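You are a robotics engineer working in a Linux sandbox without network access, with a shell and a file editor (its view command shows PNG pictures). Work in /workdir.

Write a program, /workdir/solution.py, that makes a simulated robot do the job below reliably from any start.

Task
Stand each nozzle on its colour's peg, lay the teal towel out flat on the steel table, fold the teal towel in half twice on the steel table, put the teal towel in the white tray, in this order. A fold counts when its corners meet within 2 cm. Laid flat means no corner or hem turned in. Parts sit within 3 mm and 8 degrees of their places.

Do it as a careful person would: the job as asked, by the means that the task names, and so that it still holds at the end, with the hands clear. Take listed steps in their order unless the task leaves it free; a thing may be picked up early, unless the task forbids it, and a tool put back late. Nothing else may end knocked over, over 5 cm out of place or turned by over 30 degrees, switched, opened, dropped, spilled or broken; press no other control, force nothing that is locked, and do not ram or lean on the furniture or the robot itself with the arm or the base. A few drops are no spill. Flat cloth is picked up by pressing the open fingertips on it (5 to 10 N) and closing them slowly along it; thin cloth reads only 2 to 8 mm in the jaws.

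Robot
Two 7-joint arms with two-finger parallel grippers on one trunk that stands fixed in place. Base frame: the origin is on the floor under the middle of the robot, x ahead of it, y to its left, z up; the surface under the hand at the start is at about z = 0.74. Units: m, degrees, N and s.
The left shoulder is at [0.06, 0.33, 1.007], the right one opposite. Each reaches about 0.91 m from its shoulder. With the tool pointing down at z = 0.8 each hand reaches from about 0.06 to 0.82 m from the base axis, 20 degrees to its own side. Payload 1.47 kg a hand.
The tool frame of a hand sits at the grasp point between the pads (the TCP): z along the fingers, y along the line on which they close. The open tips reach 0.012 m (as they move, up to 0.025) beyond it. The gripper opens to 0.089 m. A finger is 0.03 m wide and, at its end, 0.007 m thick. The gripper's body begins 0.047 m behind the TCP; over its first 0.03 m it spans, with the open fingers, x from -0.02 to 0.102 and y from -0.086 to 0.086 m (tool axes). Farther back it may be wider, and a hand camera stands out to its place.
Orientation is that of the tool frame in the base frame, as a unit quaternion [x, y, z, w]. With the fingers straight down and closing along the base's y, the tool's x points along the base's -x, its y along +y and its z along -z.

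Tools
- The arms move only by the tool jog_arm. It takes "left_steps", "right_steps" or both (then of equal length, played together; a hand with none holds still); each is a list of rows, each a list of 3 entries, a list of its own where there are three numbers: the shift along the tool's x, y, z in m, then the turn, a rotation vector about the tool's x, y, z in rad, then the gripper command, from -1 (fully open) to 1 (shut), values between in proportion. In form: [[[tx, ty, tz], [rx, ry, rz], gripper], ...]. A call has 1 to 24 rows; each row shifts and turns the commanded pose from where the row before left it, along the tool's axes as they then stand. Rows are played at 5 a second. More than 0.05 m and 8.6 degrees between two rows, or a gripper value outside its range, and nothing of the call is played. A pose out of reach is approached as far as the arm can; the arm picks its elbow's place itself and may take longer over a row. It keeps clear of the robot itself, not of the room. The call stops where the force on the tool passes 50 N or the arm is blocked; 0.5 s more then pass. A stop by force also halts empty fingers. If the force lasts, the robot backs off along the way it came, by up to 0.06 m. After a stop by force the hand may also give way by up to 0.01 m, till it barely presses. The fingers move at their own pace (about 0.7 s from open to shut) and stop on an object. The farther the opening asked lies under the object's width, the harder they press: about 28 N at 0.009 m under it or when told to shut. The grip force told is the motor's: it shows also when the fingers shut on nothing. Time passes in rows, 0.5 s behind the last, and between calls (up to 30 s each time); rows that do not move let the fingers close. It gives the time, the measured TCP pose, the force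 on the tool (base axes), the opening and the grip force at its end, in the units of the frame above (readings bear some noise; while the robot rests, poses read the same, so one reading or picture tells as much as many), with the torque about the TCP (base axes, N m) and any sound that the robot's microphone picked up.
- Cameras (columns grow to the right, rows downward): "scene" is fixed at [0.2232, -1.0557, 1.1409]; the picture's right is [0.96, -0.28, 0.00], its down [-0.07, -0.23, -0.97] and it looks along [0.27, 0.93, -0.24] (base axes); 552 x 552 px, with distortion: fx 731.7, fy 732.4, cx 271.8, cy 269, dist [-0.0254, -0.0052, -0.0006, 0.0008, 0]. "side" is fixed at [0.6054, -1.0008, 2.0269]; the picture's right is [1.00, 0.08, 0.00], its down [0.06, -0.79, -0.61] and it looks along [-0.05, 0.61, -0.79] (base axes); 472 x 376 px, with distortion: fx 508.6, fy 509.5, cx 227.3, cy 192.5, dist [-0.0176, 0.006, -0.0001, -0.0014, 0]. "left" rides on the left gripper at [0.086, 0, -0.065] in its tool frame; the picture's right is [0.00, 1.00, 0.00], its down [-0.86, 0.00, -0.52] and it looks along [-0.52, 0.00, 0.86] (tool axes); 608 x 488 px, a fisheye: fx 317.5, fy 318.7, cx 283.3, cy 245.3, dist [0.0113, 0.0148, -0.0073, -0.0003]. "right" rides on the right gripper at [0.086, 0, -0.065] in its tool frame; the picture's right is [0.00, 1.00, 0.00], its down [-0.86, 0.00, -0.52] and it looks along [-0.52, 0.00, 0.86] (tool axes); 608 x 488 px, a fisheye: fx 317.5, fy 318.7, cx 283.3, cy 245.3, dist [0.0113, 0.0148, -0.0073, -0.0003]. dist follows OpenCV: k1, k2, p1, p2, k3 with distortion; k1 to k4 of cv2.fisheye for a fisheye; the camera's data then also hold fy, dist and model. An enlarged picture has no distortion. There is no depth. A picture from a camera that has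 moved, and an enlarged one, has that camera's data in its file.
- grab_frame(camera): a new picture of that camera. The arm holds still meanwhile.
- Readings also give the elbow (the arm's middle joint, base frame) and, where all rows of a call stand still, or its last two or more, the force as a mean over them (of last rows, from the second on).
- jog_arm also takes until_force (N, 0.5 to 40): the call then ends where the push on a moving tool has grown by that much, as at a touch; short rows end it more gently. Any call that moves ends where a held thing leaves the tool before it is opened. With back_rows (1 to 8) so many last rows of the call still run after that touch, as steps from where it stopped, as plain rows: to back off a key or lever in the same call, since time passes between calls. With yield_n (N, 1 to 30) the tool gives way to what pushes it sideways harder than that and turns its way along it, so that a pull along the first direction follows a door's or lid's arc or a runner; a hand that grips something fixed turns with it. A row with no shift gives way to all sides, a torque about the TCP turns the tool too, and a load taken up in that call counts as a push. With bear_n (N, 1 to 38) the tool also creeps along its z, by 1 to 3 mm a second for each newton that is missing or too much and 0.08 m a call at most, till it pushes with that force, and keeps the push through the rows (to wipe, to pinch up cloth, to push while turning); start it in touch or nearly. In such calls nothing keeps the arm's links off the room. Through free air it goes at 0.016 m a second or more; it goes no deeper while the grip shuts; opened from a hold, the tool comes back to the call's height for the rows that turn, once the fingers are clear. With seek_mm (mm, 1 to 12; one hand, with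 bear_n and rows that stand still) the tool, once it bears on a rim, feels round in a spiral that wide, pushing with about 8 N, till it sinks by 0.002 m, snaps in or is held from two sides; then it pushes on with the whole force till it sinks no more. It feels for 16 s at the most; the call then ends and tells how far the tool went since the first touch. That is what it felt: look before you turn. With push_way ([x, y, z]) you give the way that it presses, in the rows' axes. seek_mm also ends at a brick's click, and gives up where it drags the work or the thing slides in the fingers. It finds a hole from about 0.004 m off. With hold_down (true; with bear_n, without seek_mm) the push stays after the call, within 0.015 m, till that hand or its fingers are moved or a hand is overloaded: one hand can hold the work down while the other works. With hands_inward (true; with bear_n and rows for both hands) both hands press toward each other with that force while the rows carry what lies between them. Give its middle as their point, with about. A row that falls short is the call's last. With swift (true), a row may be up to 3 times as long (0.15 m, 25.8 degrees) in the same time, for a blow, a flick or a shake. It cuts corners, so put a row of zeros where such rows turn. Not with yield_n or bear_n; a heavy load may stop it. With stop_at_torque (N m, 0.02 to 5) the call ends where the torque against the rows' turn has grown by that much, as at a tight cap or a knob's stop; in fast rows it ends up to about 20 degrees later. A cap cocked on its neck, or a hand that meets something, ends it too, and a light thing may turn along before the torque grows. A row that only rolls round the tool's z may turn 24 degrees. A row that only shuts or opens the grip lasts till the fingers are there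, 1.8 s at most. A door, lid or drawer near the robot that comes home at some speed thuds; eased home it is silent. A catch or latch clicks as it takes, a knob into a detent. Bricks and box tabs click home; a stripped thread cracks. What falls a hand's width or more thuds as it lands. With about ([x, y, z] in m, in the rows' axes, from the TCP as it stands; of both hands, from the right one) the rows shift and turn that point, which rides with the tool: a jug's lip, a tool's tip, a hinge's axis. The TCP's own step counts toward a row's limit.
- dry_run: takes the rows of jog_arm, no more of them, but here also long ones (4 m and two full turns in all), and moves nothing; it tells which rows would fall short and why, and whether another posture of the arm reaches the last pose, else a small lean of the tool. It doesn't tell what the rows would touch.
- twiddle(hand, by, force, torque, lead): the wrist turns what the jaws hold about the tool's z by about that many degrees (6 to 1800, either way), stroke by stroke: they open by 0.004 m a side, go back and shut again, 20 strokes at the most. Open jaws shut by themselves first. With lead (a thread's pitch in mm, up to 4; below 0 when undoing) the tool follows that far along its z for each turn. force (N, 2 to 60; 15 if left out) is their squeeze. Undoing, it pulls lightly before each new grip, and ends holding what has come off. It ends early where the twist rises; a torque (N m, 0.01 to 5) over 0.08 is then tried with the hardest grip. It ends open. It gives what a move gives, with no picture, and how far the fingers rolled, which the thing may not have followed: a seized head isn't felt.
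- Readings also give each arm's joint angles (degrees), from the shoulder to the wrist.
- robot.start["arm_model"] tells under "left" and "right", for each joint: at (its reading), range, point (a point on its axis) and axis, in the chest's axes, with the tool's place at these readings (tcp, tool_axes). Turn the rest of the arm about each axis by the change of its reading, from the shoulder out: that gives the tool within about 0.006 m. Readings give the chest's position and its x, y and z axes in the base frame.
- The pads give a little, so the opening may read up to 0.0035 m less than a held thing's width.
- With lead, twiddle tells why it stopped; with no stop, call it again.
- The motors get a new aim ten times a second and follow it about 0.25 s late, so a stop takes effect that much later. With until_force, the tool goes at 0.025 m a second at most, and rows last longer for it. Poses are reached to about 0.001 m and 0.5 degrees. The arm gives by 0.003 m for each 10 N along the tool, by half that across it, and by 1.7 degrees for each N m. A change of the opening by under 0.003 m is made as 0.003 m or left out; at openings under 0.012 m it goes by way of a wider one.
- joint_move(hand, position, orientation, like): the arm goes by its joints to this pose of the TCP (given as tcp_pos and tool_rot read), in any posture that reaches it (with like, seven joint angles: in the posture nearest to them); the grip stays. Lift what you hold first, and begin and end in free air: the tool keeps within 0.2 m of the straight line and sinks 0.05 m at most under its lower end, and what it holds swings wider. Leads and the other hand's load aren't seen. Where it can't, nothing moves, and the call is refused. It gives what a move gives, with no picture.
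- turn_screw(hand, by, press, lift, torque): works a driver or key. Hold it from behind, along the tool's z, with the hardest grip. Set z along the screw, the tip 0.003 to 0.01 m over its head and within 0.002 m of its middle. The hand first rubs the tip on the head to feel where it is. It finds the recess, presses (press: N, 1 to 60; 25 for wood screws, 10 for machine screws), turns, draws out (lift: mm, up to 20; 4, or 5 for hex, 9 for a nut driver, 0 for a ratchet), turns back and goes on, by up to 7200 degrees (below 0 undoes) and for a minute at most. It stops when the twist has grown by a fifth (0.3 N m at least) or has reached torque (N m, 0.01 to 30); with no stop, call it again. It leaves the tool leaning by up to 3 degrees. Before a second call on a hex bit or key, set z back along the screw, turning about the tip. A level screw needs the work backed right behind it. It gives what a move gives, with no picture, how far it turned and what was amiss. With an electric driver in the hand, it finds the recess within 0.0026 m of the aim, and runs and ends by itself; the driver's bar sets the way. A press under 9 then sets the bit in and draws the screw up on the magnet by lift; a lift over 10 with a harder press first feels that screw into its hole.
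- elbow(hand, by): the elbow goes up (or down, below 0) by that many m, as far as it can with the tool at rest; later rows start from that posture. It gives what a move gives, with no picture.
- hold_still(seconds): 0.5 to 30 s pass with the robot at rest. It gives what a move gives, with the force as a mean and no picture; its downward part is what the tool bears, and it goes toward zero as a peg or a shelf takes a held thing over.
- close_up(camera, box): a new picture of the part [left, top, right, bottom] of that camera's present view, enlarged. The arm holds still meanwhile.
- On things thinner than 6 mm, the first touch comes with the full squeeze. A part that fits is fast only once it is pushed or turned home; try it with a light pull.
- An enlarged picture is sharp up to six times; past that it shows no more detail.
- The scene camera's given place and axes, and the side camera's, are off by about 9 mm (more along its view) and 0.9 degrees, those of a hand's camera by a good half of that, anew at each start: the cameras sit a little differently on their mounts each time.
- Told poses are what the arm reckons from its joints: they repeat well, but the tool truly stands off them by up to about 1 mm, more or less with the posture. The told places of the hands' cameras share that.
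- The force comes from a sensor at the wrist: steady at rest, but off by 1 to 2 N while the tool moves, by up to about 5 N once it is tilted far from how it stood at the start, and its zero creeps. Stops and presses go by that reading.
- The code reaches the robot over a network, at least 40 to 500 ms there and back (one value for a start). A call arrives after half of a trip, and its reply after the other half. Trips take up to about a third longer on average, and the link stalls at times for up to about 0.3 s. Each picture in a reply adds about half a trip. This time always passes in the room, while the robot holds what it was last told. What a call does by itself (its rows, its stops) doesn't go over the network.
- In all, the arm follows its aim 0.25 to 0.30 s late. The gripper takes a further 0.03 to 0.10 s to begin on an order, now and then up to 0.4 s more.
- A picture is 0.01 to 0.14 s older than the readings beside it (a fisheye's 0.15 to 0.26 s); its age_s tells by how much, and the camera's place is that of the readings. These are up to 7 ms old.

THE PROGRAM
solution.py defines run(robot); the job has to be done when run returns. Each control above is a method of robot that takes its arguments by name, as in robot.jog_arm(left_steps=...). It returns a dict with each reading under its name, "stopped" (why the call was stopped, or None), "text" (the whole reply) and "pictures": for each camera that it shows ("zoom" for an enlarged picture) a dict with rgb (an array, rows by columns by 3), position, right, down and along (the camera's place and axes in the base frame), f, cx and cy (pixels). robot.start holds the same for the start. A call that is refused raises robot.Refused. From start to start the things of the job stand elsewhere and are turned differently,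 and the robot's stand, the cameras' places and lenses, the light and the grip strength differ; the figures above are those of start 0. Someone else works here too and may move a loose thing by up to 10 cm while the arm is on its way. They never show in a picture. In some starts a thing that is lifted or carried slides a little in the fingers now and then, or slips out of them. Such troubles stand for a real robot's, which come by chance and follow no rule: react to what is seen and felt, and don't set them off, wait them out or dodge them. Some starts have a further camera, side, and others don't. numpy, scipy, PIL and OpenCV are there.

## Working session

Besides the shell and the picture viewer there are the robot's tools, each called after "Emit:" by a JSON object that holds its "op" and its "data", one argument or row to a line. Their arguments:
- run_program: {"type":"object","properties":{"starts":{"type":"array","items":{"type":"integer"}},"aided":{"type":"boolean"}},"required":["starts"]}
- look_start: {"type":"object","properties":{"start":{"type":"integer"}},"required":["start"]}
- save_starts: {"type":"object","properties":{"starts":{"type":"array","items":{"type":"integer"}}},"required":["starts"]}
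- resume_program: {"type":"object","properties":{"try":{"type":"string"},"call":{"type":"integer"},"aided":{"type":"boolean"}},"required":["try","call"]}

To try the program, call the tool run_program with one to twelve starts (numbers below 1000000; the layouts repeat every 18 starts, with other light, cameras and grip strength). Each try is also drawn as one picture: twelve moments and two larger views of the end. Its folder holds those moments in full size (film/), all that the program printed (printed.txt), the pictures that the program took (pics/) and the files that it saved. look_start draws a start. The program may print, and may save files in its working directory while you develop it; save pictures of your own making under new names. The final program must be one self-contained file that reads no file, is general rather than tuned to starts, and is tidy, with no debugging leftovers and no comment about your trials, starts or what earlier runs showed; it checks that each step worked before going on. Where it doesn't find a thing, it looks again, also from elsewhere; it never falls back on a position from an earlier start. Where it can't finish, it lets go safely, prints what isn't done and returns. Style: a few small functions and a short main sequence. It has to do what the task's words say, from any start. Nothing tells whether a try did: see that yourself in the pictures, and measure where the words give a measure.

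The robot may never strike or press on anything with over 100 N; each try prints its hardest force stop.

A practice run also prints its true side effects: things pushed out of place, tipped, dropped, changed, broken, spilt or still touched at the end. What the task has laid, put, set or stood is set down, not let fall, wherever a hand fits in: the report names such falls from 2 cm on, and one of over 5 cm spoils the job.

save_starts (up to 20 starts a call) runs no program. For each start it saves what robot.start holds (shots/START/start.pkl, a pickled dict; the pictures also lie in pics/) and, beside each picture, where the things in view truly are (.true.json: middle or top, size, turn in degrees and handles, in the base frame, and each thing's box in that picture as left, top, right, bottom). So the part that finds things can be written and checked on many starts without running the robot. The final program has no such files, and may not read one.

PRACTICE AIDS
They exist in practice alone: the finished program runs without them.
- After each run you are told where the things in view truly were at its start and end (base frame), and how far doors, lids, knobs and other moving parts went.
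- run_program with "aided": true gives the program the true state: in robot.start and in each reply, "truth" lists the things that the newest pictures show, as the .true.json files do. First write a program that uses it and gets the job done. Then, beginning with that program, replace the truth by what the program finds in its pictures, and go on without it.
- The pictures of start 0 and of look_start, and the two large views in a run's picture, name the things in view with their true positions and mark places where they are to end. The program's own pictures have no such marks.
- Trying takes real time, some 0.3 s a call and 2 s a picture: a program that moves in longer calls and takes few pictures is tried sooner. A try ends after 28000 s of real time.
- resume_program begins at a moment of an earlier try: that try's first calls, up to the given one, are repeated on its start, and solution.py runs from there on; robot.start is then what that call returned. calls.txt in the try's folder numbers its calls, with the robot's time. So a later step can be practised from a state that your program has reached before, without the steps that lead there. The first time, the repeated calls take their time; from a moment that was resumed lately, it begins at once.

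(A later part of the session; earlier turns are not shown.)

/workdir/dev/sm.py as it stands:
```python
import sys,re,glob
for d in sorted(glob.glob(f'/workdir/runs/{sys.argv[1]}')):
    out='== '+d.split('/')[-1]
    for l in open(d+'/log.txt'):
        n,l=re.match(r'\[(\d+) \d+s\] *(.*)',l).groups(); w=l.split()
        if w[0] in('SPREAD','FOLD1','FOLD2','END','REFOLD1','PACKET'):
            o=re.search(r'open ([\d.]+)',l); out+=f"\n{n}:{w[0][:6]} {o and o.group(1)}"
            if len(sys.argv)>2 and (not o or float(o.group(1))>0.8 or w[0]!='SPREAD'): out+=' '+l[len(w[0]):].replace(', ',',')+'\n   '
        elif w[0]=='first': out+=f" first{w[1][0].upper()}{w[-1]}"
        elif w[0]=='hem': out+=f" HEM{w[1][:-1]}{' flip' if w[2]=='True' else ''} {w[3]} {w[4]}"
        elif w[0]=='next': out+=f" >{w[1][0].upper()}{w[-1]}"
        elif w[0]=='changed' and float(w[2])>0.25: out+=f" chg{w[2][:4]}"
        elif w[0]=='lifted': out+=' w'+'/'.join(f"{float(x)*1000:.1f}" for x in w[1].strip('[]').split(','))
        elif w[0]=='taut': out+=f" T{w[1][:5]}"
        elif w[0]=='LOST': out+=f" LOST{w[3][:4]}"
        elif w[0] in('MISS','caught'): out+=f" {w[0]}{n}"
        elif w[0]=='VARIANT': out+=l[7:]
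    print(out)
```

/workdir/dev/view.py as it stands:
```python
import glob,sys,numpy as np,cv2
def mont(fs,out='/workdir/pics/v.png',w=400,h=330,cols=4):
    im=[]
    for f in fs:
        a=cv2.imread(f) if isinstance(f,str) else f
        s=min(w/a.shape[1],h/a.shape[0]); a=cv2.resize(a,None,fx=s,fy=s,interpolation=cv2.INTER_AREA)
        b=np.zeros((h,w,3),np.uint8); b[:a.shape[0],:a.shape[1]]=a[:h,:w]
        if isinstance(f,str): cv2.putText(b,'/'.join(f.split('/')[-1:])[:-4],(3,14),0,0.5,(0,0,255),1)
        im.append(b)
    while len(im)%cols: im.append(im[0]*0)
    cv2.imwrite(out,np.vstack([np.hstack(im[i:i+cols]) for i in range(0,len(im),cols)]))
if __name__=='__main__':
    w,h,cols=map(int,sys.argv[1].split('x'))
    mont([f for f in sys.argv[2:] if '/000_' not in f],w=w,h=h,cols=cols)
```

```bash
cd /workdir/runs/010_start27; grep -n -v -e changed -e press log.txt | sed -n '2,60p' | grep -v "^.*find" | cut -c1-200 | head -20; sed -n '62,80p' trace.txt | sed 's/ e\[.*\] q\[[^]]*\]//' | cut -c1-420; grep "find" log.txt | sed -n '14,30p' | cut -c1-150
```

```text
2:[13 20s] calib 22 6 rms mm 0.0961 fix [-1.7872,9.2659,6.705,-5.6095,-1.3229,-0.4733,2.3668,-4.1133,4.3168,-3.4172,2.5935,-0.3675] pegs [0.4404,0.3364,0.4404,0.2823,0.4403,0.2282,0.4403,0.1743]
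8:[19 29s]   grip red [0.3681,0.3458] 180 [-0.0,0.0] 0.022 [0.0,0.0,0.5]
14:[28 41s]   grip yellow [0.3535,0.177] 180 [-0.0,0.0] 0.0216 [-0.1,0.4,0.3]
20:[37 55s]   grip blue [0.5273,0.1524] 180 [-0.0,0.0] 0.0212 [-0.1,0.2,0.0]
21:[41 62s]   seat [0.441,0.1742,0.7926] 0.0006 [0.8,-0.1,0.4] 0.0212
27:[49 75s]   grip yellow [0.3538,0.2336] 150 [-0.0,0.0] 0.0101 [-1.3,-1.0,11.8]
33:[58 87s]   grip yellow [0.3358,0.1858] 180 [-0.0,0.0] 0.0212 [0.1,0.3,-0.3]
34:[62 93s]   seat [0.4402,0.2825,0.7933] 0.0013 [0.3,0.1,0.6] 0.0212
40:[70 105s]   grip red [0.3456,0.3138] 225 [-0.0,-0.0] 0.0187 [0.2,0.5,-0.2]
41:[74 112s]   caught 0.028
42:[75 125s]   seat [0.4449,0.3331,0.8232] 0.0312 [1.6,-1.4,2.8] 0.0121
48:[83 137s]   grip red [0.5092,0.1705] 180 [-0.0,0.0] 0.0196 [-0.1,-0.2,1.7]
54:[92 150s]   grip red [0.5177,0.1739] 180 [-0.0,0.0] 0.0157 [0.8,-0.4,3.3]
55:[98 159s] tray 0.0388 [0.466,-0.364] 0. {name:white tray top:[0.465,-0.365,0.744] size:[0.232,0.262] yaw:-90.}
56:[102 166s]   rim True 0.0029 [0.9,0.0,1.9]
57:[107 172s] tray 0.0408 [0.466,-0.406] 0. {name:white tray top:[0.465,-0.405,0.744] size:[0.232,0.262] yaw:-90.}
58:[110 176s] SPREAD sides 122 168 | 86 103 | 121 199 z[1, 1, 1, 70] open 0.28 | size [0.208,0.166] fill 0.791 blunt [40,6,26,37] flaws [9,74,34,22,74,91,54,37]
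59:[110 176s] first right [[0.4144,-0.173],[0.6538,0.7567],9.617]
62:[118 192s]   lifted [0.002]
62 jog_arm t=93.3 w=142 {left_steps:1 until_force:5} l:[0.4402,0.2825,0.7933] F[0.3,0.1,0.6] g0.0212/25.0 STOP stopped in row 1 (left hand): the force on the tool changed by as much as was asked; the commanded pose now lies on the row's line, as far along as the tool got | stopped in row 1 (left hand): the force on the tool changed by as much as was asked; the commanded pose now lies on the row's line, as far along a
63 jog_arm t=94.6 w=143 {left_steps:1} l:[0.4402,0.2825,0.7932] F[-0.2,0.4,-0.1] g0.0337/0.1
64 jog_arm t=95.9 w=144 {left_steps:2} l:[0.4399,0.2828,0.8522] F[-0.1,0.3,-0.4] g0.0337/0.1
65 jog_arm t=97.5 w=146 {left_steps:4 swift:True} l:[0.3804,0.2557,0.9804] F[0.5,0.6,0.2] g0.0884/0.1
66 grab_frame t=97.5 w=148 {camera:left}  T[[0.466,-0.067,0.741],[0.412,-0.176,0.741],[0.498,-0.184,0.741],[0.535,-0.035,0.81]] 0.28
67 jog_arm t=100.1 w=150 {left_steps:4 swift:True} l:[0.35,0.3159,0.8426] F[-0.2,0.6,0.1] g0.0455/0.0
68 grab_frame t=100.1 w=153 {camera:left}  T[[0.466,-0.067,0.741],[0.412,-0.176,0.741],[0.498,-0.184,0.741],[0.535,-0.035,0.81]] 0.28
69 jog_arm t=102.8 w=154 {left_steps:5} l:[0.3454,0.3146,0.7824] F[0.1,0.4,-0.7] g0.0455/0.1
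70 jog_arm t=105.3 w=158 {left_steps:2} l:[0.3454,0.3147,0.7826] F[0.2,0.5,-0.2] g0.0187/16.7
71 jog_arm t=106.6 w=161 {left_steps:2} l:[0.3455,0.3148,0.8406] F[0.5,0.1,-0.5] g0.0187/16.3
72 jog_arm t=108.9 w=165 {left_steps:3} l:[0.4407,0.3367,0.8398] F[-0.1,0.1,-0.4] g0.0187/16.1
73 jog_arm t=109.9 w=167 {left_steps:1} l:[0.44,0.3367,0.8285] F[0.0,0.1,-0.5] g0.0187/16.1
74 jog_arm t=111.5 w=169 {left_steps:1 until_force:5} l:[0.4401,0.3367,0.82] F[-0.2,0.2,0.6] g0.0187/16.9 STOP stopped in row 1 (left hand): the force on the tool changed by as much as was asked; the commanded pose now lies on the row's line, as far along as the tool got | stopped in row 1 (left hand): the force on the tool changed by as much as was asked; the commanded pose now lies on the row's line, as far along a
75 jog_arm t=124.8 w=190 {left_steps:1 bear_n:8 seek_mm:7} l:[0.4449,0.3331,0.8232] F[1.6,-1.4,2.8] g0.0121/0.8 STOP stopped in row 1 (left hand): the held thing left the tool; the commanded pose is now the measured one | the left tool went since the first touch: [0.0038, -0.0038, 0.0032] | stopped in row 1 (left hand): the held thing left the tool; the commanded pose is now the measured one
76 jog_arm t=126.1 w=193 {left_steps:1} l:[0.4432,0.3342,0.8211] F[0.1,0.3,-0.1] g0.034/0.2
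77 jog_arm t=127.3 w=194 {left_steps:1} l:[0.444,0.3344,0.8495] F[0.0,0.5,-0.1] g0.034/0.0
78 jog_arm t=129.1 w=195 {left_steps:4 swift:True} l:[0.3802,0.2561,0.9779] F[0.3,0.3,0.2] g0.0887/0.0
79 grab_frame t=129.1 w=198 {camera:left}  T[[0.466,-0.067,0.741],[0.412,-0.176,0.741],[0.498,-0.184,0.741],[0.535,-0.035,0.81]] 0.28
80 jog_arm t=131.8 w=199 {left_steps:5 swift:True} l:[0.5061,0.172,0.8398] F[0.5,0.1,0.1] g0.0461/0.1
[33 46s]    find blue [[[0.5263,0.1515],0.0009]] [0.525,0.152,0.762]
[35 50s]    find blue [[[0.5273,0.1524],0.0003]] [0.525,0.152,0.762]
[45 66s]    find red [[[0.3487,0.3152],0.0018]] [0.346,0.315,0.756]
[45 66s]    find yellow [[[0.3538,0.2347],0.0019]] [0.351,0.232,0.752]
[45 66s]    find green [[[0.3268,0.2877],0.0008]] [0.327,0.288,0.762]
[45 66s]    find blue [] [0.439,0.174,0.772]
[47 69s]    find yellow [[[0.3538,0.2336],0.0013]] [0.351,0.232,0.752]
[54 80s]    find red [[[0.3486,0.3148],0.0018]] [0.346,0.315,0.756]
[54 80s]    find yellow [[[0.3349,0.1865],0.0007]] [0.334,0.186,0.762]
[54 80s]    find green [[[0.3264,0.288],0.0009]] [0.327,0.288,0.762]
[54 80s]    find blue [] [0.439,0.174,0.772]
[56 82s]    find yellow [[[0.3358,0.1858],0.0004]] [0.334,0.186,0.762]
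[66 98s]    find red [[[0.3491,0.315],0.0019]] [0.346,0.315,0.756]
[66 98s]    find yellow [] [0.439,0.282,0.772]
[66 98s]    find green [[[0.3276,0.288],0.0008]] [0.327,0.288,0.762]
[66 98s]    find blue [] [0.439,0.174,0.772]
[68 100s]    find red [[[0.3456,0.3138],0.0016]] [0.346,0.315,0.756]
```

```bash
cd /workdir/runs/010_start27; sed -n '15,34p' trace.txt | sed 's/ e\[.*\] q\[[^]]*\]//' | cut -c1-230; python - <<'EOF'
T=dict(eval(l) for l in open('truths.txt'))
for n in (15,17,24,26,33,45,66,79):
    if n in T: print(n,[(t['name'][:3],t.get('centre') or t.get('middle') or t.get('top')) for t in T[n] if 'nozzle' in t['name']])
print([t for t in T[45] if 'nozzle' in t['name']][:2])
EOF
ls pics | grep png | sed -n '5,24p' | tr '\n' ' '
```

```text
15 grab_frame t=21.5 w=33 {camera:left}  T[[0.466,-0.067,0.741],[0.412,-0.176,0.741],[0.498,-0.184,0.741],[0.535,-0.035,0.81]] 0.28
16 jog_arm t=24.3 w=36 {left_steps:4 swift:True} l:[0.3671,0.3464,0.842] F[0.0,0.1,0.0] g0.0455/0.1
17 grab_frame t=24.3 w=38 {camera:left}  T[[0.466,-0.067,0.741],[0.412,-0.176,0.741],[0.498,-0.184,0.741],[0.535,-0.035,0.81]] 0.28
18 jog_arm t=26.9 w=40 {left_steps:5} l:[0.3679,0.3462,0.7816] F[0.2,0.0,0.2] g0.0455/0.1
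19 jog_arm t=28.6 w=42 {left_steps:2} l:[0.3677,0.3463,0.7819] F[0.0,0.0,0.5] g0.022/25.8
20 jog_arm t=29.9 w=44 {left_steps:2} l:[0.3686,0.346,0.8408] F[0.3,0.1,-0.1] g0.0131/1.5
21 jog_arm t=31.3 w=45 {left_steps:1} l:[0.3684,0.346,0.8405] F[0.2,0.0,-0.2] g0.0455/0.1
22 jog_arm t=32.4 w=47 {left_steps:1} l:[0.3675,0.3457,0.8516] F[0.1,0.0,-0.1] g0.0455/0.2
23 jog_arm t=34.1 w=48 {left_steps:4 swift:True} l:[0.3803,0.2551,0.9802] F[0.5,0.2,0.1] g0.0887/0.1
24 grab_frame t=34.1 w=51 {camera:left}  T[[0.466,-0.067,0.741],[0.412,-0.176,0.741],[0.498,-0.184,0.741],[0.535,-0.035,0.81]] 0.28
25 jog_arm t=36.7 w=53 {left_steps:4 swift:True} l:[0.3524,0.1775,0.8419] F[0.1,0.0,0.4] g0.0455/0.1
26 grab_frame t=36.7 w=55 {camera:left}  T[[0.466,-0.067,0.741],[0.412,-0.176,0.741],[0.498,-0.184,0.741],[0.535,-0.035,0.81]] 0.28
27 jog_arm t=39.4 w=57 {left_steps:5} l:[0.3533,0.1773,0.7815] F[-0.1,0.4,-0.1] g0.0455/0.1
28 jog_arm t=41.1 w=59 {left_steps:2} l:[0.3534,0.1774,0.7817] F[-0.1,0.4,0.3] g0.0216/22.8
29 jog_arm t=42.4 w=61 {left_steps:2} l:[0.3531,0.1771,0.8399] F[0.0,0.2,-0.3] g0.0131/0.1
30 jog_arm t=43.9 w=62 {left_steps:1} l:[0.3534,0.177,0.8399] F[0.0,0.1,-0.4] g0.0464/0.1
31 jog_arm t=44.9 w=63 {left_steps:1} l:[0.3527,0.1773,0.8521] F[-0.1,0.1,-0.5] g0.0464/0.0
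32 jog_arm t=46.5 w=66 {left_steps:4 swift:True} l:[0.3798,0.2556,0.9801] F[0.1,0.2,0.0] g0.0887/0.1
33 grab_frame t=46.5 w=68 {camera:left}  T[[0.466,-0.067,0.741],[0.412,-0.176,0.741],[0.498,-0.184,0.741],[0.535,-0.035,0.81]] 0.28
34 jog_arm t=50.3 w=72 {left_steps:6 swift:True} l:[0.526,0.1523,0.8422] F[0.1,0.2,-0.1] g0.0455/0.0
15 [('red', [0.368, 0.346, 0.762]), ('yel', [0.353, 0.177, 0.762]), ('gre', [0.327, 0.288, 0.762]), ('blu', [0.525, 0.152, 0.762])]
17 [('red', [0.368, 0.346, 0.762]), ('yel', [0.353, 0.177, 0.762]), ('gre', [0.327, 0.288, 0.762]), ('blu', [0.525, 0.152, 0.762])]
24 [('red', [0.346, 0.315, 0.756]), ('yel', [0.353, 0.177, 0.762]), ('gre', [0.327, 0.288, 0.762]), ('blu', [0.525, 0.152, 0.762])]
26 [('red', [0.346, 0.315, 0.756]), ('yel', [0.353, 0.177, 0.762]), ('gre', [0.327, 0.288, 0.762]), ('blu', [0.525, 0.152, 0.762])]
33 [('red', [0.346, 0.315, 0.756]), ('yel', [0.351, 0.232, 0.752]), ('gre', [0.327, 0.288, 0.762]), ('blu', [0.525, 0.152, 0.762])]
45 [('red', [0.346, 0.315, 0.756]), ('yel', [0.351, 0.232, 0.752]), ('gre', [0.327, 0.288, 0.762]), ('blu', [0.439, 0.174, 0.772])]
66 [('red', [0.346, 0.315, 0.756]), ('yel', [0.439, 0.282, 0.772]), ('gre', [0.327, 0.288, 0.762]), ('blu', [0.439, 0.174, 0.772])]
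79 [('red', [0.508, 0.168, 0.752]), ('yel', [0.439, 0.282, 0.772]), ('gre', [0.327, 0.287, 0.762]), ('blu', [0.439, 0.174, 0.772])]
[{'name': 'red flow nozzle', 'centre': [0.346, 0.315, 0.756], 'size': [0.028, 0.028, 0.044], 'yaw': 129.0, 'tilt': 84, 'foot_top_z': [0.736, 0.775]}, {'name': 'yellow flow nozzle', 'centre': [0.351, 0.232, 0.752], 'size': [0.028, 0.028, 0.044], 'yaw': -153.0, 'tilt': 97, 'foot_top_z': [0.733, 0.772]}]
005_left.png 007_left.png 010_left.png 012_right.png 015_right.png 018_left.png 021_left.png 030_left.png 032_left.png 041_left.png 044_left.png 056_left.png 059_left.png 068_left.png 070_left.png 083_left.png 085_left.png 099_left.png 102_left.png 110_left.png 
```

Emit:
{"op": "run_program", "data": {
  "starts": [36,37,38,39,41,42,43,45,46,48,49,53],
  "aided": true
}}

```text
start 36: the program ran to its end; ended at 1084 s after 630 calls; force stops 0; side effects: dr red on the floor; picture: runs/011_start36/film.png
truly, at the start (base frame, m): red flow nozzle middle [0.508, 0.223, 0.762], turned -17.0 degrees; yellow flow nozzle middle [0.687, 0.114, 0.762], turned -131.0 degrees; green flow nozzle middle [0.502, 0.321, 0.762], turned 97.0 degrees; blue flow nozzle middle [0.498, 0.133, 0.762], turned 19.0 degrees; teal towel middle [0.648, -0.072, 0.758], its own corners [[0.592, -0.059, 0.741], [0.521, -0.165, 0.741], [0.639, -0.17, 0.764], [0.765, 0.013, 0.741]], 34% lying open; steel table top [0.735, -0.05, 0.74], turned -90.0 degrees; white tray top [0.615, -0.365, 0.744], turned -90.0 degrees; white tray middle [0.615, -0.365, 0.752], turned -90.0 degrees
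truly, at the end (base frame, m): red flow nozzle middle [0.442, 0.242, 0.022], turned -89.0 degrees; yellow flow nozzle middle [0.589, 0.282, 0.772], turned -131.0 degrees; green flow nozzle middle [0.591, 0.227, 0.772], turned 98.0 degrees; blue flow nozzle middle [0.47, 0.056, 0.762], turned 24.0 degrees; teal towel middle [0.694, -0.061, 0.744], its own corners [[0.662, -0.284, 0.741], [0.653, -0.181, 0.749], [0.776, 0.124, 0.763], [0.563, 0.074, 0.741]], 64% lying open; steel table top [0.735, -0.05, 0.74], turned -90.0 degrees; white tray top [0.615, -0.404, 0.744], turned -90.0 degrees; white tray middle [0.615, -0.404, 0.752], turned -90.0 degrees; bench multimeter range knob middle [0.629, -0.638, 0.949], turned to 0.0 degrees (shut 0.0, open 180.0)
truly, parts that move: bench multimeter range knob turns from 0 (shut) to 180 (open) degrees: 0 at the start, 0 to 0 on the way, 0 at the end
the towel could not be laid flat

start 37: the program ran to its end; ended at 1330 s after 629 calls; force stops 0; side effects: none; picture: runs/011_start37/film.png
truly, at the start (base frame, m): red flow nozzle middle [0.52, 0.223, 0.762], turned 56.0 degrees; yellow flow nozzle middle [0.599, 0.421, 0.762], turned 132.0 degrees; green flow nozzle middle [0.503, 0.281, 0.762], turned -149.0 degrees; blue flow nozzle middle [0.661, 0.227, 0.762], turned 146.0 degrees; teal towel middle [0.637, -0.069, 0.761], its own corners [[0.581, -0.064, 0.741], [0.526, -0.116, 0.761], [0.616, -0.151, 0.746], [0.713, -0.047, 0.796]], 26% lying open; steel table top [0.735, -0.05, 0.74], turned -90.0 degrees; white tray top [0.615, -0.365, 0.744], turned -90.0 degrees
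truly, at the end (base frame, m): red flow nozzle middle [0.591, 0.335, 0.772], turned 55.0 degrees; yellow flow nozzle middle [0.59, 0.282, 0.772], turned 133.0 degrees; green flow nozzle middle [0.591, 0.228, 0.772], turned -149.0 degrees; blue flow nozzle middle [0.59, 0.175, 0.772], turned 146.0 degrees; teal towel middle [0.688, 0.09, 0.761], its own corners [[0.683, 0.18, 0.741], [0.738, 0.118, 0.768], [0.694, -0.005, 0.745], [0.648, 0.132, 0.741]], 18% lying open; steel table top [0.735, -0.05, 0.74], turned -90.0 degrees; white tray top [0.633, -0.087, 0.744], turned -94.0 degrees; white tray middle [0.633, -0.087, 0.752], turned -94.0 degrees
truly, parts that move: bench multimeter range knob turns from 0 (shut) to 180 (open) degrees: 0 at the start, 0 to 0 on the way, 0 at the end
the towel could not be laid flat

start 38: the program ran to its end; ended at 812 s after 466 calls; force stops 0; side effects: none; picture: runs/011_start38/film.png
truly, at the start (base frame, m): red flow nozzle middle [0.455, 0.295, 0.762], turned -86.0 degrees; yellow flow nozzle middle [0.472, 0.504, 0.762], turned -88.0 degrees; green flow nozzle middle [0.47, 0.398, 0.762], turned -141.0 degrees; blue flow nozzle middle [0.602, 0.534, 0.762], turned 27.0 degrees; teal towel middle [0.622, 0.03, 0.759], its own corners [[0.569, 0.037, 0.741], [0.513, -0.012, 0.763], [0.607, -0.059, 0.741], [0.755, 0.074, 0.741]], 27% lying open; steel table top [0.685, 0.05, 0.74], turned -90.0 degrees; white tray top [0.565, -0.265, 0.744], turned -90.0 degrees; white tray middle [0.565, -0.265, 0.752], turned -90.0 degrees
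truly, at the end (base frame, m): red flow nozzle middle [0.54, 0.437, 0.772], turned -86.0 degrees; yellow flow nozzle middle [0.54, 0.383, 0.772], turned -89.0 degrees; green flow nozzle middle [0.54, 0.329, 0.772], turned -143.0 degrees; blue flow nozzle middle [0.54, 0.275, 0.772], turned 27.0 degrees; teal towel middle [0.633, 0.046, 0.747], its own corners [[0.637, -0.098, 0.741], [0.649, -0.167, 0.762], [0.479, 0.155, 0.744], [0.699, 0.257, 0.746]], 54% lying open; steel table top [0.685, 0.05, 0.74], turned -90.0 degrees; white tray top [0.572, -0.291, 0.744], turned -88.0 degrees; white tray middle [0.572, -0.291, 0.752], turned -88.0 degrees
truly, parts that move: bench multimeter range knob turns from 0 (shut) to 180 (open) degrees: 0 at the start, 0 to 0 on the way, 0 at the end
the towel could not be laid flat

start 39: the program ran to its end; ended at 867 s after 474 calls; force stops 0; side effects: dr tray was pushed out of place; picture: runs/011_start39/film.png
truly, at the start (base frame, m): red flow nozzle middle [0.454, 0.302, 0.762], turned -29.0 degrees; yellow flow nozzle middle [0.479, 0.218, 0.762], turned -18.0 degrees; green flow nozzle middle [0.478, 0.17, 0.762], turned 177.0 degrees; blue flow nozzle middle [0.471, 0.113, 0.762], turned 170.0 degrees; teal towel middle [0.635, -0.034, 0.759], its own corners [[0.594, -0.055, 0.741], [0.586, -0.169, 0.741], [0.659, -0.111, 0.769], [0.711, 0.063, 0.741]], 29% lying open; steel table top [0.685, -0.05, 0.74], turned -90.0 degrees; white tray top [0.565, -0.365, 0.744], turned -90.0 degrees; white tray middle [0.565, -0.365, 0.752], turned -90.0 degrees
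truly, at the end (base frame, m): red flow nozzle middle [0.541, 0.336, 0.772], turned -29.0 degrees; yellow flow nozzle middle [0.54, 0.281, 0.772], turned -17.0 degrees; green flow nozzle middle [0.541, 0.227, 0.772], turned 178.0 degrees; blue flow nozzle middle [0.541, 0.173, 0.772], turned 170.0 degrees; teal towel middle [0.568, 0.013, 0.755], its own corners [[0.516, -0.13, 0.762], [0.522, -0.176, 0.755], [0.567, 0.08, 0.746], [0.68, 0.086, 0.761]], 44% lying open; steel table top [0.685, -0.05, 0.74], turned -90.0 degrees; white tray top [0.578, -0.082, 0.744], turned -115.0 degrees; white tray middle [0.578, -0.082, 0.752], turned -115.0 degrees
truly, parts that move: bench multimeter range knob turns from 0 (shut) to 180 (open) degrees: 0 at the start, 0 to 0 on the way, 0 at the end
the towel could not be laid flat

start 41: the program ran to its end; ended at 1045 s after 541 calls; force stops 0; side effects: none; picture: runs/011_start41/film.png
truly, at the start (base frame, m): red flow nozzle middle [0.558, 0.416, 0.762], turned 67.0 degrees; yellow flow nozzle middle [0.392, 0.169, 0.762], turned -164.0 degrees; green flow nozzle middle [0.422, 0.32, 0.762], turned 140.0 degrees; blue flow nozzle middle [0.407, 0.232, 0.762], turned 162.0 degrees; teal towel middle [0.579, -0.021, 0.762], its own corners [[0.531, -0.014, 0.741], [0.5, -0.122, 0.741], [0.57, -0.111, 0.741], [0.701, 0.064, 0.741]], 29% lying open; steel table top [0.635, -0.05, 0.74], turned -90.0 degrees; white tray top [0.515, -0.365, 0.744], turned -90.0 degrees; white tray middle [0.515, -0.365, 0.752], turned -90.0 degrees
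truly, at the end (base frame, m): red flow nozzle middle [0.49, 0.337, 0.772], turned 68.0 degrees; yellow flow nozzle middle [0.49, 0.281, 0.772], turned -164.0 degrees; green flow nozzle middle [0.491, 0.227, 0.772], turned 138.0 degrees; blue flow nozzle middle [0.49, 0.173, 0.772], turned 163.0 degrees; teal towel middle [0.497, -0.367, 0.751], its own corners [[0.619, -0.302, 0.746], [0.564, -0.363, 0.75], [0.571, -0.315, 0.745], [0.564, -0.305, 0.748]], 29% lying open; steel table top [0.635, -0.05, 0.74], turned -90.0 degrees; white tray top [0.515, -0.364, 0.744], turned -90.0 degrees; white tray middle [0.515, -0.364, 0.752], turned -90.0 degrees
truly, parts that move: bench multimeter range knob turns from 0 (shut) to 180 (open) degrees: 0 at the start, 0 to 0 on the way, 0 at the end

start 42: the program ran to its end; ended at 690 s after 429 calls; force stops 0; side effects: none; picture: runs/011_start42/film.png
truly, at the start (base frame, m): red flow nozzle middle [0.412, 0.389, 0.762], turned -8.0 degrees; yellow flow nozzle middle [0.49, 0.384, 0.762], turned 162.0 degrees; green flow nozzle middle [0.477, 0.226, 0.762], turned -67.0 degrees; blue flow nozzle middle [0.454, 0.284, 0.762], turned -94.0 degrees; teal towel middle [0.636, -0.061, 0.762], its own corners [[0.584, -0.056, 0.741], [0.565, -0.156, 0.741], [0.653, -0.118, 0.742], [0.747, 0.047, 0.741]], 31% lying open; steel table top [0.685, -0.05, 0.74], turned -90.0 degrees; white tray top [0.565, -0.365, 0.744], turned -90.0 degrees
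truly, at the end (base frame, m): red flow nozzle middle [0.541, 0.336, 0.772], turned -7.0 degrees; yellow flow nozzle middle [0.539, 0.282, 0.772], turned 163.0 degrees; green flow nozzle middle [0.541, 0.228, 0.772], turned -68.0 degrees; blue flow nozzle middle [0.54, 0.174, 0.772], turned -94.0 degrees; teal towel middle [0.539, -0.368, 0.757], its own corners [[0.648, -0.337, 0.782], [0.621, -0.331, 0.745], [0.587, -0.326, 0.771], [0.581, -0.326, 0.745]], 21% lying open; steel table top [0.685, -0.05, 0.74], turned -90.0 degrees; white tray top [0.566, -0.367, 0.744], turned -90.0 degrees; white tray middle [0.566, -0.367, 0.752], turned -90.0 degrees; bench multimeter range knob middle [0.579, -0.638, 0.949], turned to 0.0 degrees (shut 0.0, open 180.0)
truly, parts that move: bench multimeter range knob turns from 0 (shut) to 180 (open) degrees: 0 at the start, 0 to 0 on the way, 0 at the end

start 43: the program ran to its end; ended at 891 s after 511 calls; force stops 0; side effects: none; picture: runs/011_start43/film.png
truly, at the start (base frame, m): red flow nozzle middle [0.419, 0.269, 0.762], turned 77.0 degrees; yellow flow nozzle middle [0.561, 0.27, 0.762], turned -36.0 degrees; green flow nozzle middle [0.422, 0.199, 0.762], turned -99.0 degrees; blue flow nozzle middle [0.373, 0.344, 0.762], turned 17.0 degrees; teal towel middle [0.534, 0.033, 0.759], its own corners [[0.476, 0.027, 0.741], [0.473, -0.086, 0.741], [0.542, -0.054, 0.762], [0.631, 0.151, 0.741]], 31% lying open; steel table top [0.635, 0.0, 0.74], turned -90.0 degrees; white tray top [0.515, -0.315, 0.744], turned -90.0 degrees; white tray middle [0.515, -0.315, 0.752], turned -90.0 degrees
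truly, at the end (base frame, m): red flow nozzle middle [0.489, 0.386, 0.772], turned 77.0 degrees; yellow flow nozzle middle [0.489, 0.331, 0.772], turned -36.0 degrees; green flow nozzle middle [0.491, 0.277, 0.772], turned -102.0 degrees; blue flow nozzle middle [0.491, 0.223, 0.772], turned 16.0 degrees; teal towel middle [0.493, -0.013, 0.743], its own corners [[0.574, 0.169, 0.741], [0.371, 0.159, 0.741], [0.362, -0.2, 0.741], [0.626, -0.2, 0.756]], 89% lying open; steel table top [0.635, 0.0, 0.74], turned -90.0 degrees; white tray top [0.515, -0.356, 0.744], turned -90.0 degrees; white tray middle [0.515, -0.356, 0.752], turned -90.0 degrees; bench multimeter range knob middle [0.529, -0.588, 0.949], turned to 0.0 degrees (shut 0.0, open 180.0)
truly, parts that move: bench multimeter range knob turns from 0 (shut) to 180 (open) degrees: 0 at the start, 0 to 0 on the way, 0 at the end
the towel could not be laid flat

start 45: the program ran to its end; ended at 1044 s after 595 calls; force stops 0; side effects: none; picture: runs/011_start45/film.png
truly, at the start (base frame, m): red flow nozzle middle [0.368, 0.346, 0.762], turned 87.0 degrees; yellow flow nozzle middle [0.353, 0.177, 0.762], turned 102.0 degrees; green flow nozzle middle [0.327, 0.288, 0.762], turned -72.0 degrees; blue flow nozzle middle [0.525, 0.152, 0.762], turned 106.0 degrees; teal towel middle [0.513, -0.079, 0.759], its own corners [[0.466, -0.067, 0.741], [0.412, -0.176, 0.741], [0.498, -0.184, 0.741], [0.535, -0.035, 0.81]], 28% lying open; steel table top [0.585, -0.05, 0.74], turned -90.0 degrees; white tray top [0.465, -0.365, 0.744], turned -90.0 degrees; white tray middle [0.465, -0.365, 0.752], turned -90.0 degrees
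truly, at the end (base frame, m): red flow nozzle middle [0.402, 0.425, 0.752], turned 172.0 degrees; yellow flow nozzle middle [0.441, 0.282, 0.772], turned 102.0 degrees; green flow nozzle middle [0.441, 0.229, 0.772], turned -72.0 degrees; blue flow nozzle middle [0.44, 0.175, 0.772], turned 106.0 degrees; teal towel middle [0.529, -0.043, 0.744], its own corners [[0.605, -0.262, 0.747], [0.418, -0.122, 0.741], [0.591, 0.194, 0.741], [0.426, 0.02, 0.741]], 58% lying open; steel table top [0.585, -0.05, 0.74], turned -90.0 degrees; white tray top [0.465, -0.404, 0.744], turned -90.0 degrees; white tray middle [0.465, -0.404, 0.752], turned -90.0 degrees
truly, parts that move: bench multimeter range knob turns from 0 (shut) to 180 (open) degrees: 0 at the start, 0 to 0 on the way, 0 at the end
the towel could not be laid flat

start 46: the program ran to its end; ended at 800 s after 447 calls; force stops 0; side effects: none; picture: runs/011_start46/film.png
truly, at the start (base frame, m): red flow nozzle middle [0.516, 0.21, 0.762], turned 70.0 degrees; yellow flow nozzle middle [0.346, 0.194, 0.762], turned -46.0 degrees; green flow nozzle middle [0.359, 0.3, 0.762], turned -140.0 degrees; blue flow nozzle middle [0.344, 0.112, 0.762], turned 57.0 degrees; teal towel middle [0.532, 0.004, 0.759], its own corners [[0.476, 0.003, 0.741], [0.438, -0.102, 0.741], [0.54, -0.09, 0.741], [0.562, 0.047, 0.776]], 32% lying open; steel table top [0.585, -0.05, 0.74], turned -90.0 degrees; white tray top [0.465, -0.365, 0.744], turned -90.0 degrees; white tray middle [0.465, -0.365, 0.752], turned -90.0 degrees
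truly, at the end (base frame, m): red flow nozzle middle [0.439, 0.336, 0.772], turned 71.0 degrees; yellow flow nozzle middle [0.44, 0.282, 0.772], turned -45.0 degrees; green flow nozzle middle [0.441, 0.228, 0.772], turned -138.0 degrees; blue flow nozzle middle [0.441, 0.174, 0.772], turned 56.0 degrees; teal towel middle [0.441, -0.057, 0.742], its own corners [[0.583, -0.245, 0.753], [0.323, -0.243, 0.747], [0.299, 0.128, 0.741], [0.547, 0.119, 0.761]], 97% lying open; steel table top [0.585, -0.05, 0.74], turned -90.0 degrees; white tray top [0.471, -0.396, 0.744], turned -89.0 degrees; white tray middle [0.471, -0.396, 0.752], turned -89.0 degrees
truly, parts that move: bench multimeter range knob turns from 0 (shut) to 180 (open) degrees: 0 at the start, 0 to 0 on the way, 0 at the end
the towel could not be laid flat

start 48: the program ran to its end; ended at 488 s after 285 calls; force stops 0; side effects: none; picture: runs/011_start48/film.png
truly, at the start (base frame, m): red flow nozzle middle [0.455, 0.234, 0.762], turned 134.0 degrees; yellow flow nozzle middle [0.642, 0.106, 0.762], turned -38.0 degrees; green flow nozzle middle [0.424, 0.175, 0.762], turned 94.0 degrees; blue flow nozzle middle [0.455, 0.443, 0.762], turned 1.0 degrees; teal towel middle [0.579, -0.08, 0.759], its own corners [[0.523, -0.075, 0.741], [0.494, -0.21, 0.741], [0.586, -0.177, 0.758], [0.718, 0.019, 0.741]], 37% lying open; steel table top [0.685, -0.05, 0.74], turned -90.0 degrees; white tray top [0.565, -0.365, 0.744], turned -90.0 degrees
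truly, at the end (base frame, m): red flow nozzle middle [0.539, 0.336, 0.772], turned 135.0 degrees; yellow flow nozzle middle [0.539, 0.282, 0.772], turned -38.0 degrees; green flow nozzle middle [0.54, 0.228, 0.772], turned 95.0 degrees; blue flow nozzle middle [0.54, 0.174, 0.772], turned 1.0 degrees; teal towel middle [0.562, -0.392, 0.76], its own corners [[0.632, -0.315, 0.745], [0.664, -0.404, 0.745], [0.602, -0.435, 0.752], [0.578, -0.335, 0.745]], 26% lying open; steel table top [0.685, -0.05, 0.74], turned -90.0 degrees; white tray top [0.565, -0.368, 0.744], turned -90.0 degrees; white tray middle [0.565, -0.368, 0.752], turned -90.0 degrees; bench multimeter range knob middle [0.579, -0.638, 0.949], turned to 0.0 degrees (shut 0.0, open 180.0)
truly, parts that move: bench multimeter range knob turns from 0 (shut) to 180 (open) degrees: 0 at the start, 0 to 0 on the way, 0 at the end

start 49: the program ran to its end; ended at 1119 s after 640 calls; force stops 0; side effects: none; picture: runs/011_start49/film.png
truly, at the start (base frame, m): red flow nozzle middle [0.532, 0.192, 0.762], turned -171.0 degrees; yellow flow nozzle middle [0.476, 0.205, 0.762], turned 87.0 degrees; green flow nozzle middle [0.484, 0.387, 0.762], turned -80.0 degrees; blue flow nozzle middle [0.5, 0.474, 0.762], turned 64.0 degrees; teal towel middle [0.642, -0.033, 0.762], its own corners [[0.594, -0.039, 0.741], [0.567, -0.155, 0.741], [0.648, -0.129, 0.75], [0.756, 0.084, 0.741]], 32% lying open; steel table top [0.735, 0.0, 0.74], turned -90.0 degrees; white tray top [0.615, -0.315, 0.744], turned -90.0 degrees; white tray middle [0.615, -0.315, 0.752], turned -90.0 degrees
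truly, at the end (base frame, m): red flow nozzle middle [0.591, 0.386, 0.772], turned -170.0 degrees; yellow flow nozzle middle [0.59, 0.333, 0.772], turned 82.0 degrees; green flow nozzle middle [0.59, 0.278, 0.772], turned -80.0 degrees; blue flow nozzle middle [0.59, 0.225, 0.772], turned 64.0 degrees; teal towel middle [0.663, 0.066, 0.76], its own corners [[0.645, 0.011, 0.745], [0.588, -0.134, 0.764], [0.571, 0.205, 0.749], [0.738, 0.194, 0.748]], 46% lying open; steel table top [0.735, 0.0, 0.74], turned -90.0 degrees; white tray top [0.629, 0.012, 0.744], turned -94.0 degrees; white tray middle [0.629, 0.012, 0.752], turned -94.0 degrees
truly, parts that move: bench multimeter range knob turns from 0 (shut) to 180 (open) degrees: 0 at the start, 0 to 0 on the way, 0 at the end
the towel could not be laid flat

start 53: the program ran to its end; ended at 872 s after 479 calls; force stops 0; side effects: none; picture: runs/011_start53/film.png
truly, at the start (base frame, m): red flow nozzle middle [0.52, 0.351, 0.762], turned -55.0 degrees; yellow flow nozzle middle [0.639, 0.2, 0.762], turned -155.0 degrees; green flow nozzle middle [0.575, 0.491, 0.762], turned -147.0 degrees; blue flow nozzle middle [0.572, 0.416, 0.762], turned -21.0 degrees; teal towel middle [0.66, 0.074, 0.761], its own corners [[0.609, 0.054, 0.741], [0.595, -0.032, 0.773], [0.693, -0.007, 0.76], [0.674, 0.102, 0.798]], 25% lying open; steel table top [0.785, 0.05, 0.74], turned -90.0 degrees; white tray top [0.665, -0.265, 0.744], turned -90.0 degrees; white tray middle [0.665, -0.265, 0.752], turned -90.0 degrees
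truly, at the end (base frame, m): red flow nozzle middle [0.639, 0.436, 0.772], turned -55.0 degrees; yellow flow nozzle middle [0.639, 0.382, 0.772], turned -155.0 degrees; green flow nozzle middle [0.641, 0.329, 0.772], turned -147.0 degrees; blue flow nozzle middle [0.64, 0.274, 0.772], turned -20.0 degrees; teal towel middle [0.631, 0.039, 0.744], its own corners [[0.519, -0.125, 0.765], [0.758, -0.122, 0.741], [0.701, 0.233, 0.741], [0.508, 0.21, 0.763]], 86% lying open; steel table top [0.785, 0.05, 0.74], turned -90.0 degrees; white tray top [0.664, -0.303, 0.744], turned -90.0 degrees; white tray middle [0.664, -0.303, 0.752], turned -90.0 degrees; bench multimeter range knob middle [0.679, -0.538, 0.949], turned to 0.0 degrees (shut 0.0, open 180.0)
truly, parts that move: bench multimeter range knob turns from 0 (shut) to 180 (open) degrees: 0 at the start, 0 to 0 on the way, 0 at the end
the towel could not be laid flat
```

```bash
cd /workdir/dev; python - <<'EOF'
s=open('sm.py').read()
s=s.replace("""        elif w[0]=='next': out+=f" >{w[1][0].upper()}{w[-1]}\"""","""        elif w[0]=='next': out+=f" >{w[1][0].upper()}{w[-1].replace('0.0','.0')}\"""")
s=s.replace("""out+=f"\\n{n}:{w[0][:6]} {o and o.group(1)}\"""","""out+=f"\\n{n}:{w[0][:6].replace('SPREAD','')} {o and o.group(1)}\"""")
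s=s.replace("out+=' '+l[len(w[0]):].replace(', ',',')+'\\n   '","out+=' '+re.sub(r'open [\\d.]+ |size |fill [\\d.]+ | flaws.*|sides ','',l[len(w[0]):].replace(', ',','))")
open('sm.py','w').write(s)
EOF
python sm.py '011_start4[1-8]' v | sed 's/0\.0/.0/g'
```

```text
== 011_start41 open
80: 0.29 firstR[1,.005] w2.3 >L[3,.002] w2.3 T0.438
110: 0.66 firstR[0,.005] w2.0 >L[2,.098] w2.3 T0.385 >R[0,.034] w2.3 T0.348 >L[2,.005] w.0 >L[2,.048] w2.3 T0.362 >R[0,.006] w2.0 T0.408
198: 0.56 firstL[2,.078] w2.3 >R[1,.01] w3.6 T0.305 >L[3,0.119] w7.6 T0.354 >R[1,.01] w2.6 T0.299 >L[3,.062] w3.6 T0.290
274: 0.44 firstL[2,.005] w0.7
287: 0.46 firstR[0,.005] w2.0 >L[2,.003] w2.3 T0.444
317: 0.58 firstL[3,.005] w2.3 >R[1,.043] w2.3 T0.403 >L[3,.003] w2.3 T0.404 >R[1,.046] w2.3 T0.407 >L[3,.006] w2.3 T0.401
393: 0.55 HEM-1 drop [[3,.038],[1,.002]] w2.6/3.3 T0.393
412: 0.56 HEM1 flip plain [[3,.023],[0,.02]] w2.3/2.0 T0.336
431: 0.9  238 222 | 347 339 | 449 373 z[22,18,16,28] | [0.389,0.273] blunt [52,11,16,37] HEM-1 reverse [[3,.021],[0,.012]] w2.6/2.3 T0.353
455: 0.95  242 254 | 348 368 | 466 402 z[18,17,13,20] | [0.393,0.274] blunt [21,8,6,42] HEM-1 plain [[3,.012],[0,.014]] w2.3/2.0 T0.339
477: 0.95  239 259 | 352 364 | 465 404 z[19,18,5,23] | [0.392,0.274] blunt [18,4,12,40] w2.6/2.0
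495:FOLD1 0.53  75 13 | 346 371 | 376 344 z[1,8,1,11] | [0.392,0.152] blunt [15,22,6,13] w2.6
512:FOLD2 0.28  80 11 | 47 60 | 54 55 z[2,6,1,3] | [0.214,0.15] blunt [48,10,7,12] w3.6
541:END 0.29  82 13 | 49 55 | 50 58 z[6,10,5,8] | [0.213,0.158] blunt [16,8,8,13]
== 011_start42 wipe
80: 0.31 firstR[1,.005] w2.3 >L[2,.016] >L[2,.022] w11.2 >R[1,.011] w3.6 T0.378 >L[3,.007] w2.0 T0.396 >R[1,.012] w2.0 T0.403
158: 0.55 HEM1 flip plain [[3,.015],[0,.019]] w2.0/2.0 T0.355
177: 0.99  261 268 | 387 381 | 463 469 z[7,14,9,1] | [0.394,0.274] blunt [6,9,12,9] HEM1 reverse [[2,.018],[1,.014]] w2.0/2.3 T0.354
201: 0.98  260 264 | 371 389 | 463 460 z[6,10,17,1] | [0.394,0.276] blunt [11,10,10,18] HEM-1 plain [[3,.021],[0,.017]] w2.3/2.0 T0.356
223: 0.99  251 266 | 379 366 | 449 456 z[24,11,16,1] | [0.39,0.276] blunt [14,8,17,13] HEM1 flip wipe [[2,.016],[1,.015]] w2.0/2.3 T0.356
247: 1.0  268 269 | 385 383 | 476 461 z[1,14,10,17] | [0.394,0.276] blunt [3,13,9,7] HEM-1 drop [[2,.018],[1,.014]] w1.6/2.0 T0.360
269: 0.98  269 266 | 376 383 | 473 455 z[1,10,1,17] | [0.394,0.276] blunt [7,15,16,9] HEM1 flip plain [[3,.014],[0,.019]] w2.0/2.0 T0.358
291: 0.97  251 273 | 383 373 | 460 459 z[1,8,1,4] | [0.392,0.274] blunt [6,4,18,21] HEM1 reverse [[2,.019],[1,.017]] w2.0/2.3 T0.356
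315: 0.98  259 267 | 369 387 | 466 455 z[1,4,1,2] | [0.392,0.275] blunt [9,11,10,23] HEM-1 plain [[3,.02],[0,.018]] w2.3/1.6 T0.358
337: 0.97  229 266 | 380 376 | 452 452 z[1,10,1,1] | [0.393,0.275] blunt [18,7,22,17] HEM1 flip wipe [[2,.019],[1,.015]] w2.0/2.3 T0.353
361: 0.99  265 258 | 369 385 | 459 459 z[15,10,16,15] | [0.394,0.276] blunt [16,13,12,9] w2.0/2.0
381:FOLD1 0.39  37 58 | 353 391 | 366 381 z[1,6,43,1] | [0.391,0.109] blunt [16,9,2,8] w3.6
400:FOLD2 0.2  59 42 | 67 27 | 51 48 z[26,1,12,1] | [0.207,0.108] blunt [19,9,9,6] w13.1
429:END 0.21  46 27 | 43 77 | 63 40 z[42,5,31,5] | [0.212,0.11] blunt [12,16,9,11]
== 011_start43 wipe
79: 0.31 firstL[0,.041] w3.6 >R[2,.006] >R[2,.005] w2.4 >L[0,.007] w.0 >L[0,.005] w2.0 T0.322 >R[2,.004] w7.6 T0.439
153: 0.61 HEM1 flip wipe [[1,.019],[2,.019]] w2.0/2.0 T0.357
174: 0.97  264 273 | 382 387 | 480 458 z[4,12,1,1] | [0.395,0.274] blunt [15,8,3,12] HEM1 drop [[0,.02],[3,.018]] w.0/2.4
190: 0.97  259 267 | 379 380 | 475 448 z[1,12,1,7] | [0.394,0.276] blunt [15,12,3,19] HEM-1 flip plain [[1,.016],[2,.019]] w2.4/1.5 LOST0.32
217: 0.44 firstL[1,.065] w3.2 >R[3,.03] >R[3,.034] w2.8 >L[1,.051] w2.8 T0.359 >R[3,.003] w2.4 T0.393 >L[1,.037] w3.2 T0.368
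296: 0.55 HEM1 plain [[0,.019],[3,.019]] w2.4/2.4 T0.341
315: 0.95  220 248 | 346 348 | 462 370 z[1,1,7,1] | [0.388,0.276] blunt [62,14,6,36] firstR[2,.002] w1.5 >L[0,.005] w2.0 T0.469
346: 0.6 firstL[0,.045] w2.8 >R[2,.004] w.0 >R[2,.002] w.0 >R[2,.004] w.0
403: 0.3 firstL[0,.005] w2.0 >R[2,.004] w2.0 T0.435
434: 0.54 firstL[1,.004] w2.0 >R[3,.024] w2.8 T0.415 >L[1,.009] w2.4 T0.394 >R[3,.002] w3.2 T0.432
495: 0.58 HEM1 plain [[1,.01],[2,.018]] w2.4/2.0 T0.338
== 011_start45 open
113: 0.28 firstR[1,.004] w2.0 >L[3,.003] w2.5 T0.444
143: 0.62 firstR[0,.002] w2.0 >L[2,.003] w2.5 T0.395 >R[0,.009] w2.5 T0.379 >L[2,.003] w.0 >L[2,.007] w3.1 T0.414 >R[0,.005] w2.0 T0.424
229: 0.55 HEM-1 plain [[2,.029],[0,.023]] w9.5/2.5 T0.462
248: 0.57 firstR[0,.037] w3.1 >L[2,.002] w2.0 T0.398 >R[0,.003] w2.0 T0.451
293: 0.59 firstR[0,.026] w2.0 >L[2,.011] w3.1 T0.415 >R[0,.005] w2.0 T0.425
339: 0.55 firstR[1,.012] w2.5 >L[2,.05] w3.1 T0.335 >R[1,.031] w2.5 T0.305 >L[3,0.108] w2.5 T0.295 >R[1,0.1] w3.1 T0.274
414: 0.44 firstL[2,.003] w2.5 >R[0,.024] w3.1 T0.403 >L[2,.007] w2.5 T0.407 >R[0,.004] w2.0 T0.447
474: 0.56 firstL[3,.004] w2.5 >R[1,.003] w2.5 T0.432
504: 0.62 HEM1 flip wipe [[3,.017],[0,.017]] w2.8/2.0 T0.344
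525: 0.97  251 245 | 360 372 | 461 421 z[1,12,1,18] | [0.393,0.276] blunt [19,20,4,23] firstR[0,.005] w2.0 >L[2,.004] w2.5 T0.440
556: 0.59 firstR[0,.003] w2.0 >L[2,.002] w.0 >L[2,.002] w1.7 T0.451
== 011_start46 open
78: 0.32 firstR[1,.006] w2.0 >L[3,.004] w2.3 T0.450
108: 0.62 firstR[0,.005] w2.0 >L[2,.004] w2.0 T0.459
139: 0.59 firstR[0,.031] w2.3 >L[2,.002] w2.0 T0.421
170: 0.58 firstL[2,.003] w2.0 >R[0,.004] w2.0 T0.448
202: 0.57 firstR[0,.005] w.0
215: 0.57 firstL[3,.016] w2.3 >R[1,.004] w2.9 T0.412 >L[3,.004] w2.3 T0.427
260: 0.62 firstR[0,.006] w2.0 >L[2,.04] w2.3 T0.409 >R[0,.006] w2.0 T0.411 >L[2,.004] w2.3 T0.433
320: 0.56 firstR[1,.005] w2.3 >L[3,.009] w2.9 T0.408 >R[1,.005] w2.3 T0.415 >L[3,.027] w2.3 T0.420
380: 0.49 HEM1 drop [[2,.02],[1,.018]] w2.0/2.0 T0.345
399: 0.97  260 267 | 372 381 | 469 449 z[6,7,1,14] | [0.389,0.276] blunt [12,6,13,20] firstL[2,.004] w2.0 >R[0,.006] w1.6 T0.461
429: 0.58 HEM1 reverse [[2,.017],[1,.019]] w2.0/2.3 T0.345
== 011_start48 open
80: 0.37 firstR[1,.005] w2.0 >L[3,.004] w2.3 T0.450
110: 0.61 HEM1 plain [[3,.017],[0,.017]] w4.3/2.0 T0.328
129: 0.97  262 259 | 389 367 | 462 456 z[11,1,1,1] | [0.393,0.274] blunt [6,21,12,16] HEM-1 flip wipe [[2,.02],[1,.018]] w2.0/2.3 T0.350
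153: 0.99  260 266 | 371 381 | 466 452 z[1,14,8,13] | [0.394,0.276] blunt [12,10,9,12] HEM-1 drop [[3,.015],[0,.022]] w2.0/2.7 T0.357
175: 0.99  260 264 | 381 376 | 474 447 z[1,15,4,17] | [0.394,0.274] blunt [16,7,4,16] HEM1 flip plain [[2,.016],[1,.009]] w1.6/2.0 T0.396
197: 1.0  265 267 | 380 388 | 476 458 z[4,1,1,1] | [0.395,0.277] blunt [6,9,19,5] HEM1 reverse [[3,.018],[0,.017]] w2.3/2.0 T0.356
221: 0.99  268 273 | 389 386 | 472 473 z[7,1,1,1] | [0.394,0.276] blunt [4,7,9,7] w2.0/2.0
239:FOLD1 0.54  25 21 | 367 386 | 383 371 z[2,12,14,2] | [0.398,0.146] blunt [4,11,3,17] w5.5
256:FOLD2 0.28  34 18 | 28 42 | 50 31 z[36,29,8,1] | [0.209,0.155] blunt [7,33,3,18] w2.0
285:END 0.26  95 103 | 70 58 | 124 110 z[5,5,12,5] | [0.238,0.16] blunt [50,62,42,14]
```

```bash
cd /workdir/runs; python ../dev/view.py 360x282x5 011_start41/d{110,317,393}_spread.png 011_start43/d{153,346,434}_spread.png 011_start45/d{143,229,248,293,474,504,556}_spread.png 011_start46/d{108,139,170,202,260,320,399}_spread.png
```

```text
(no output)
```

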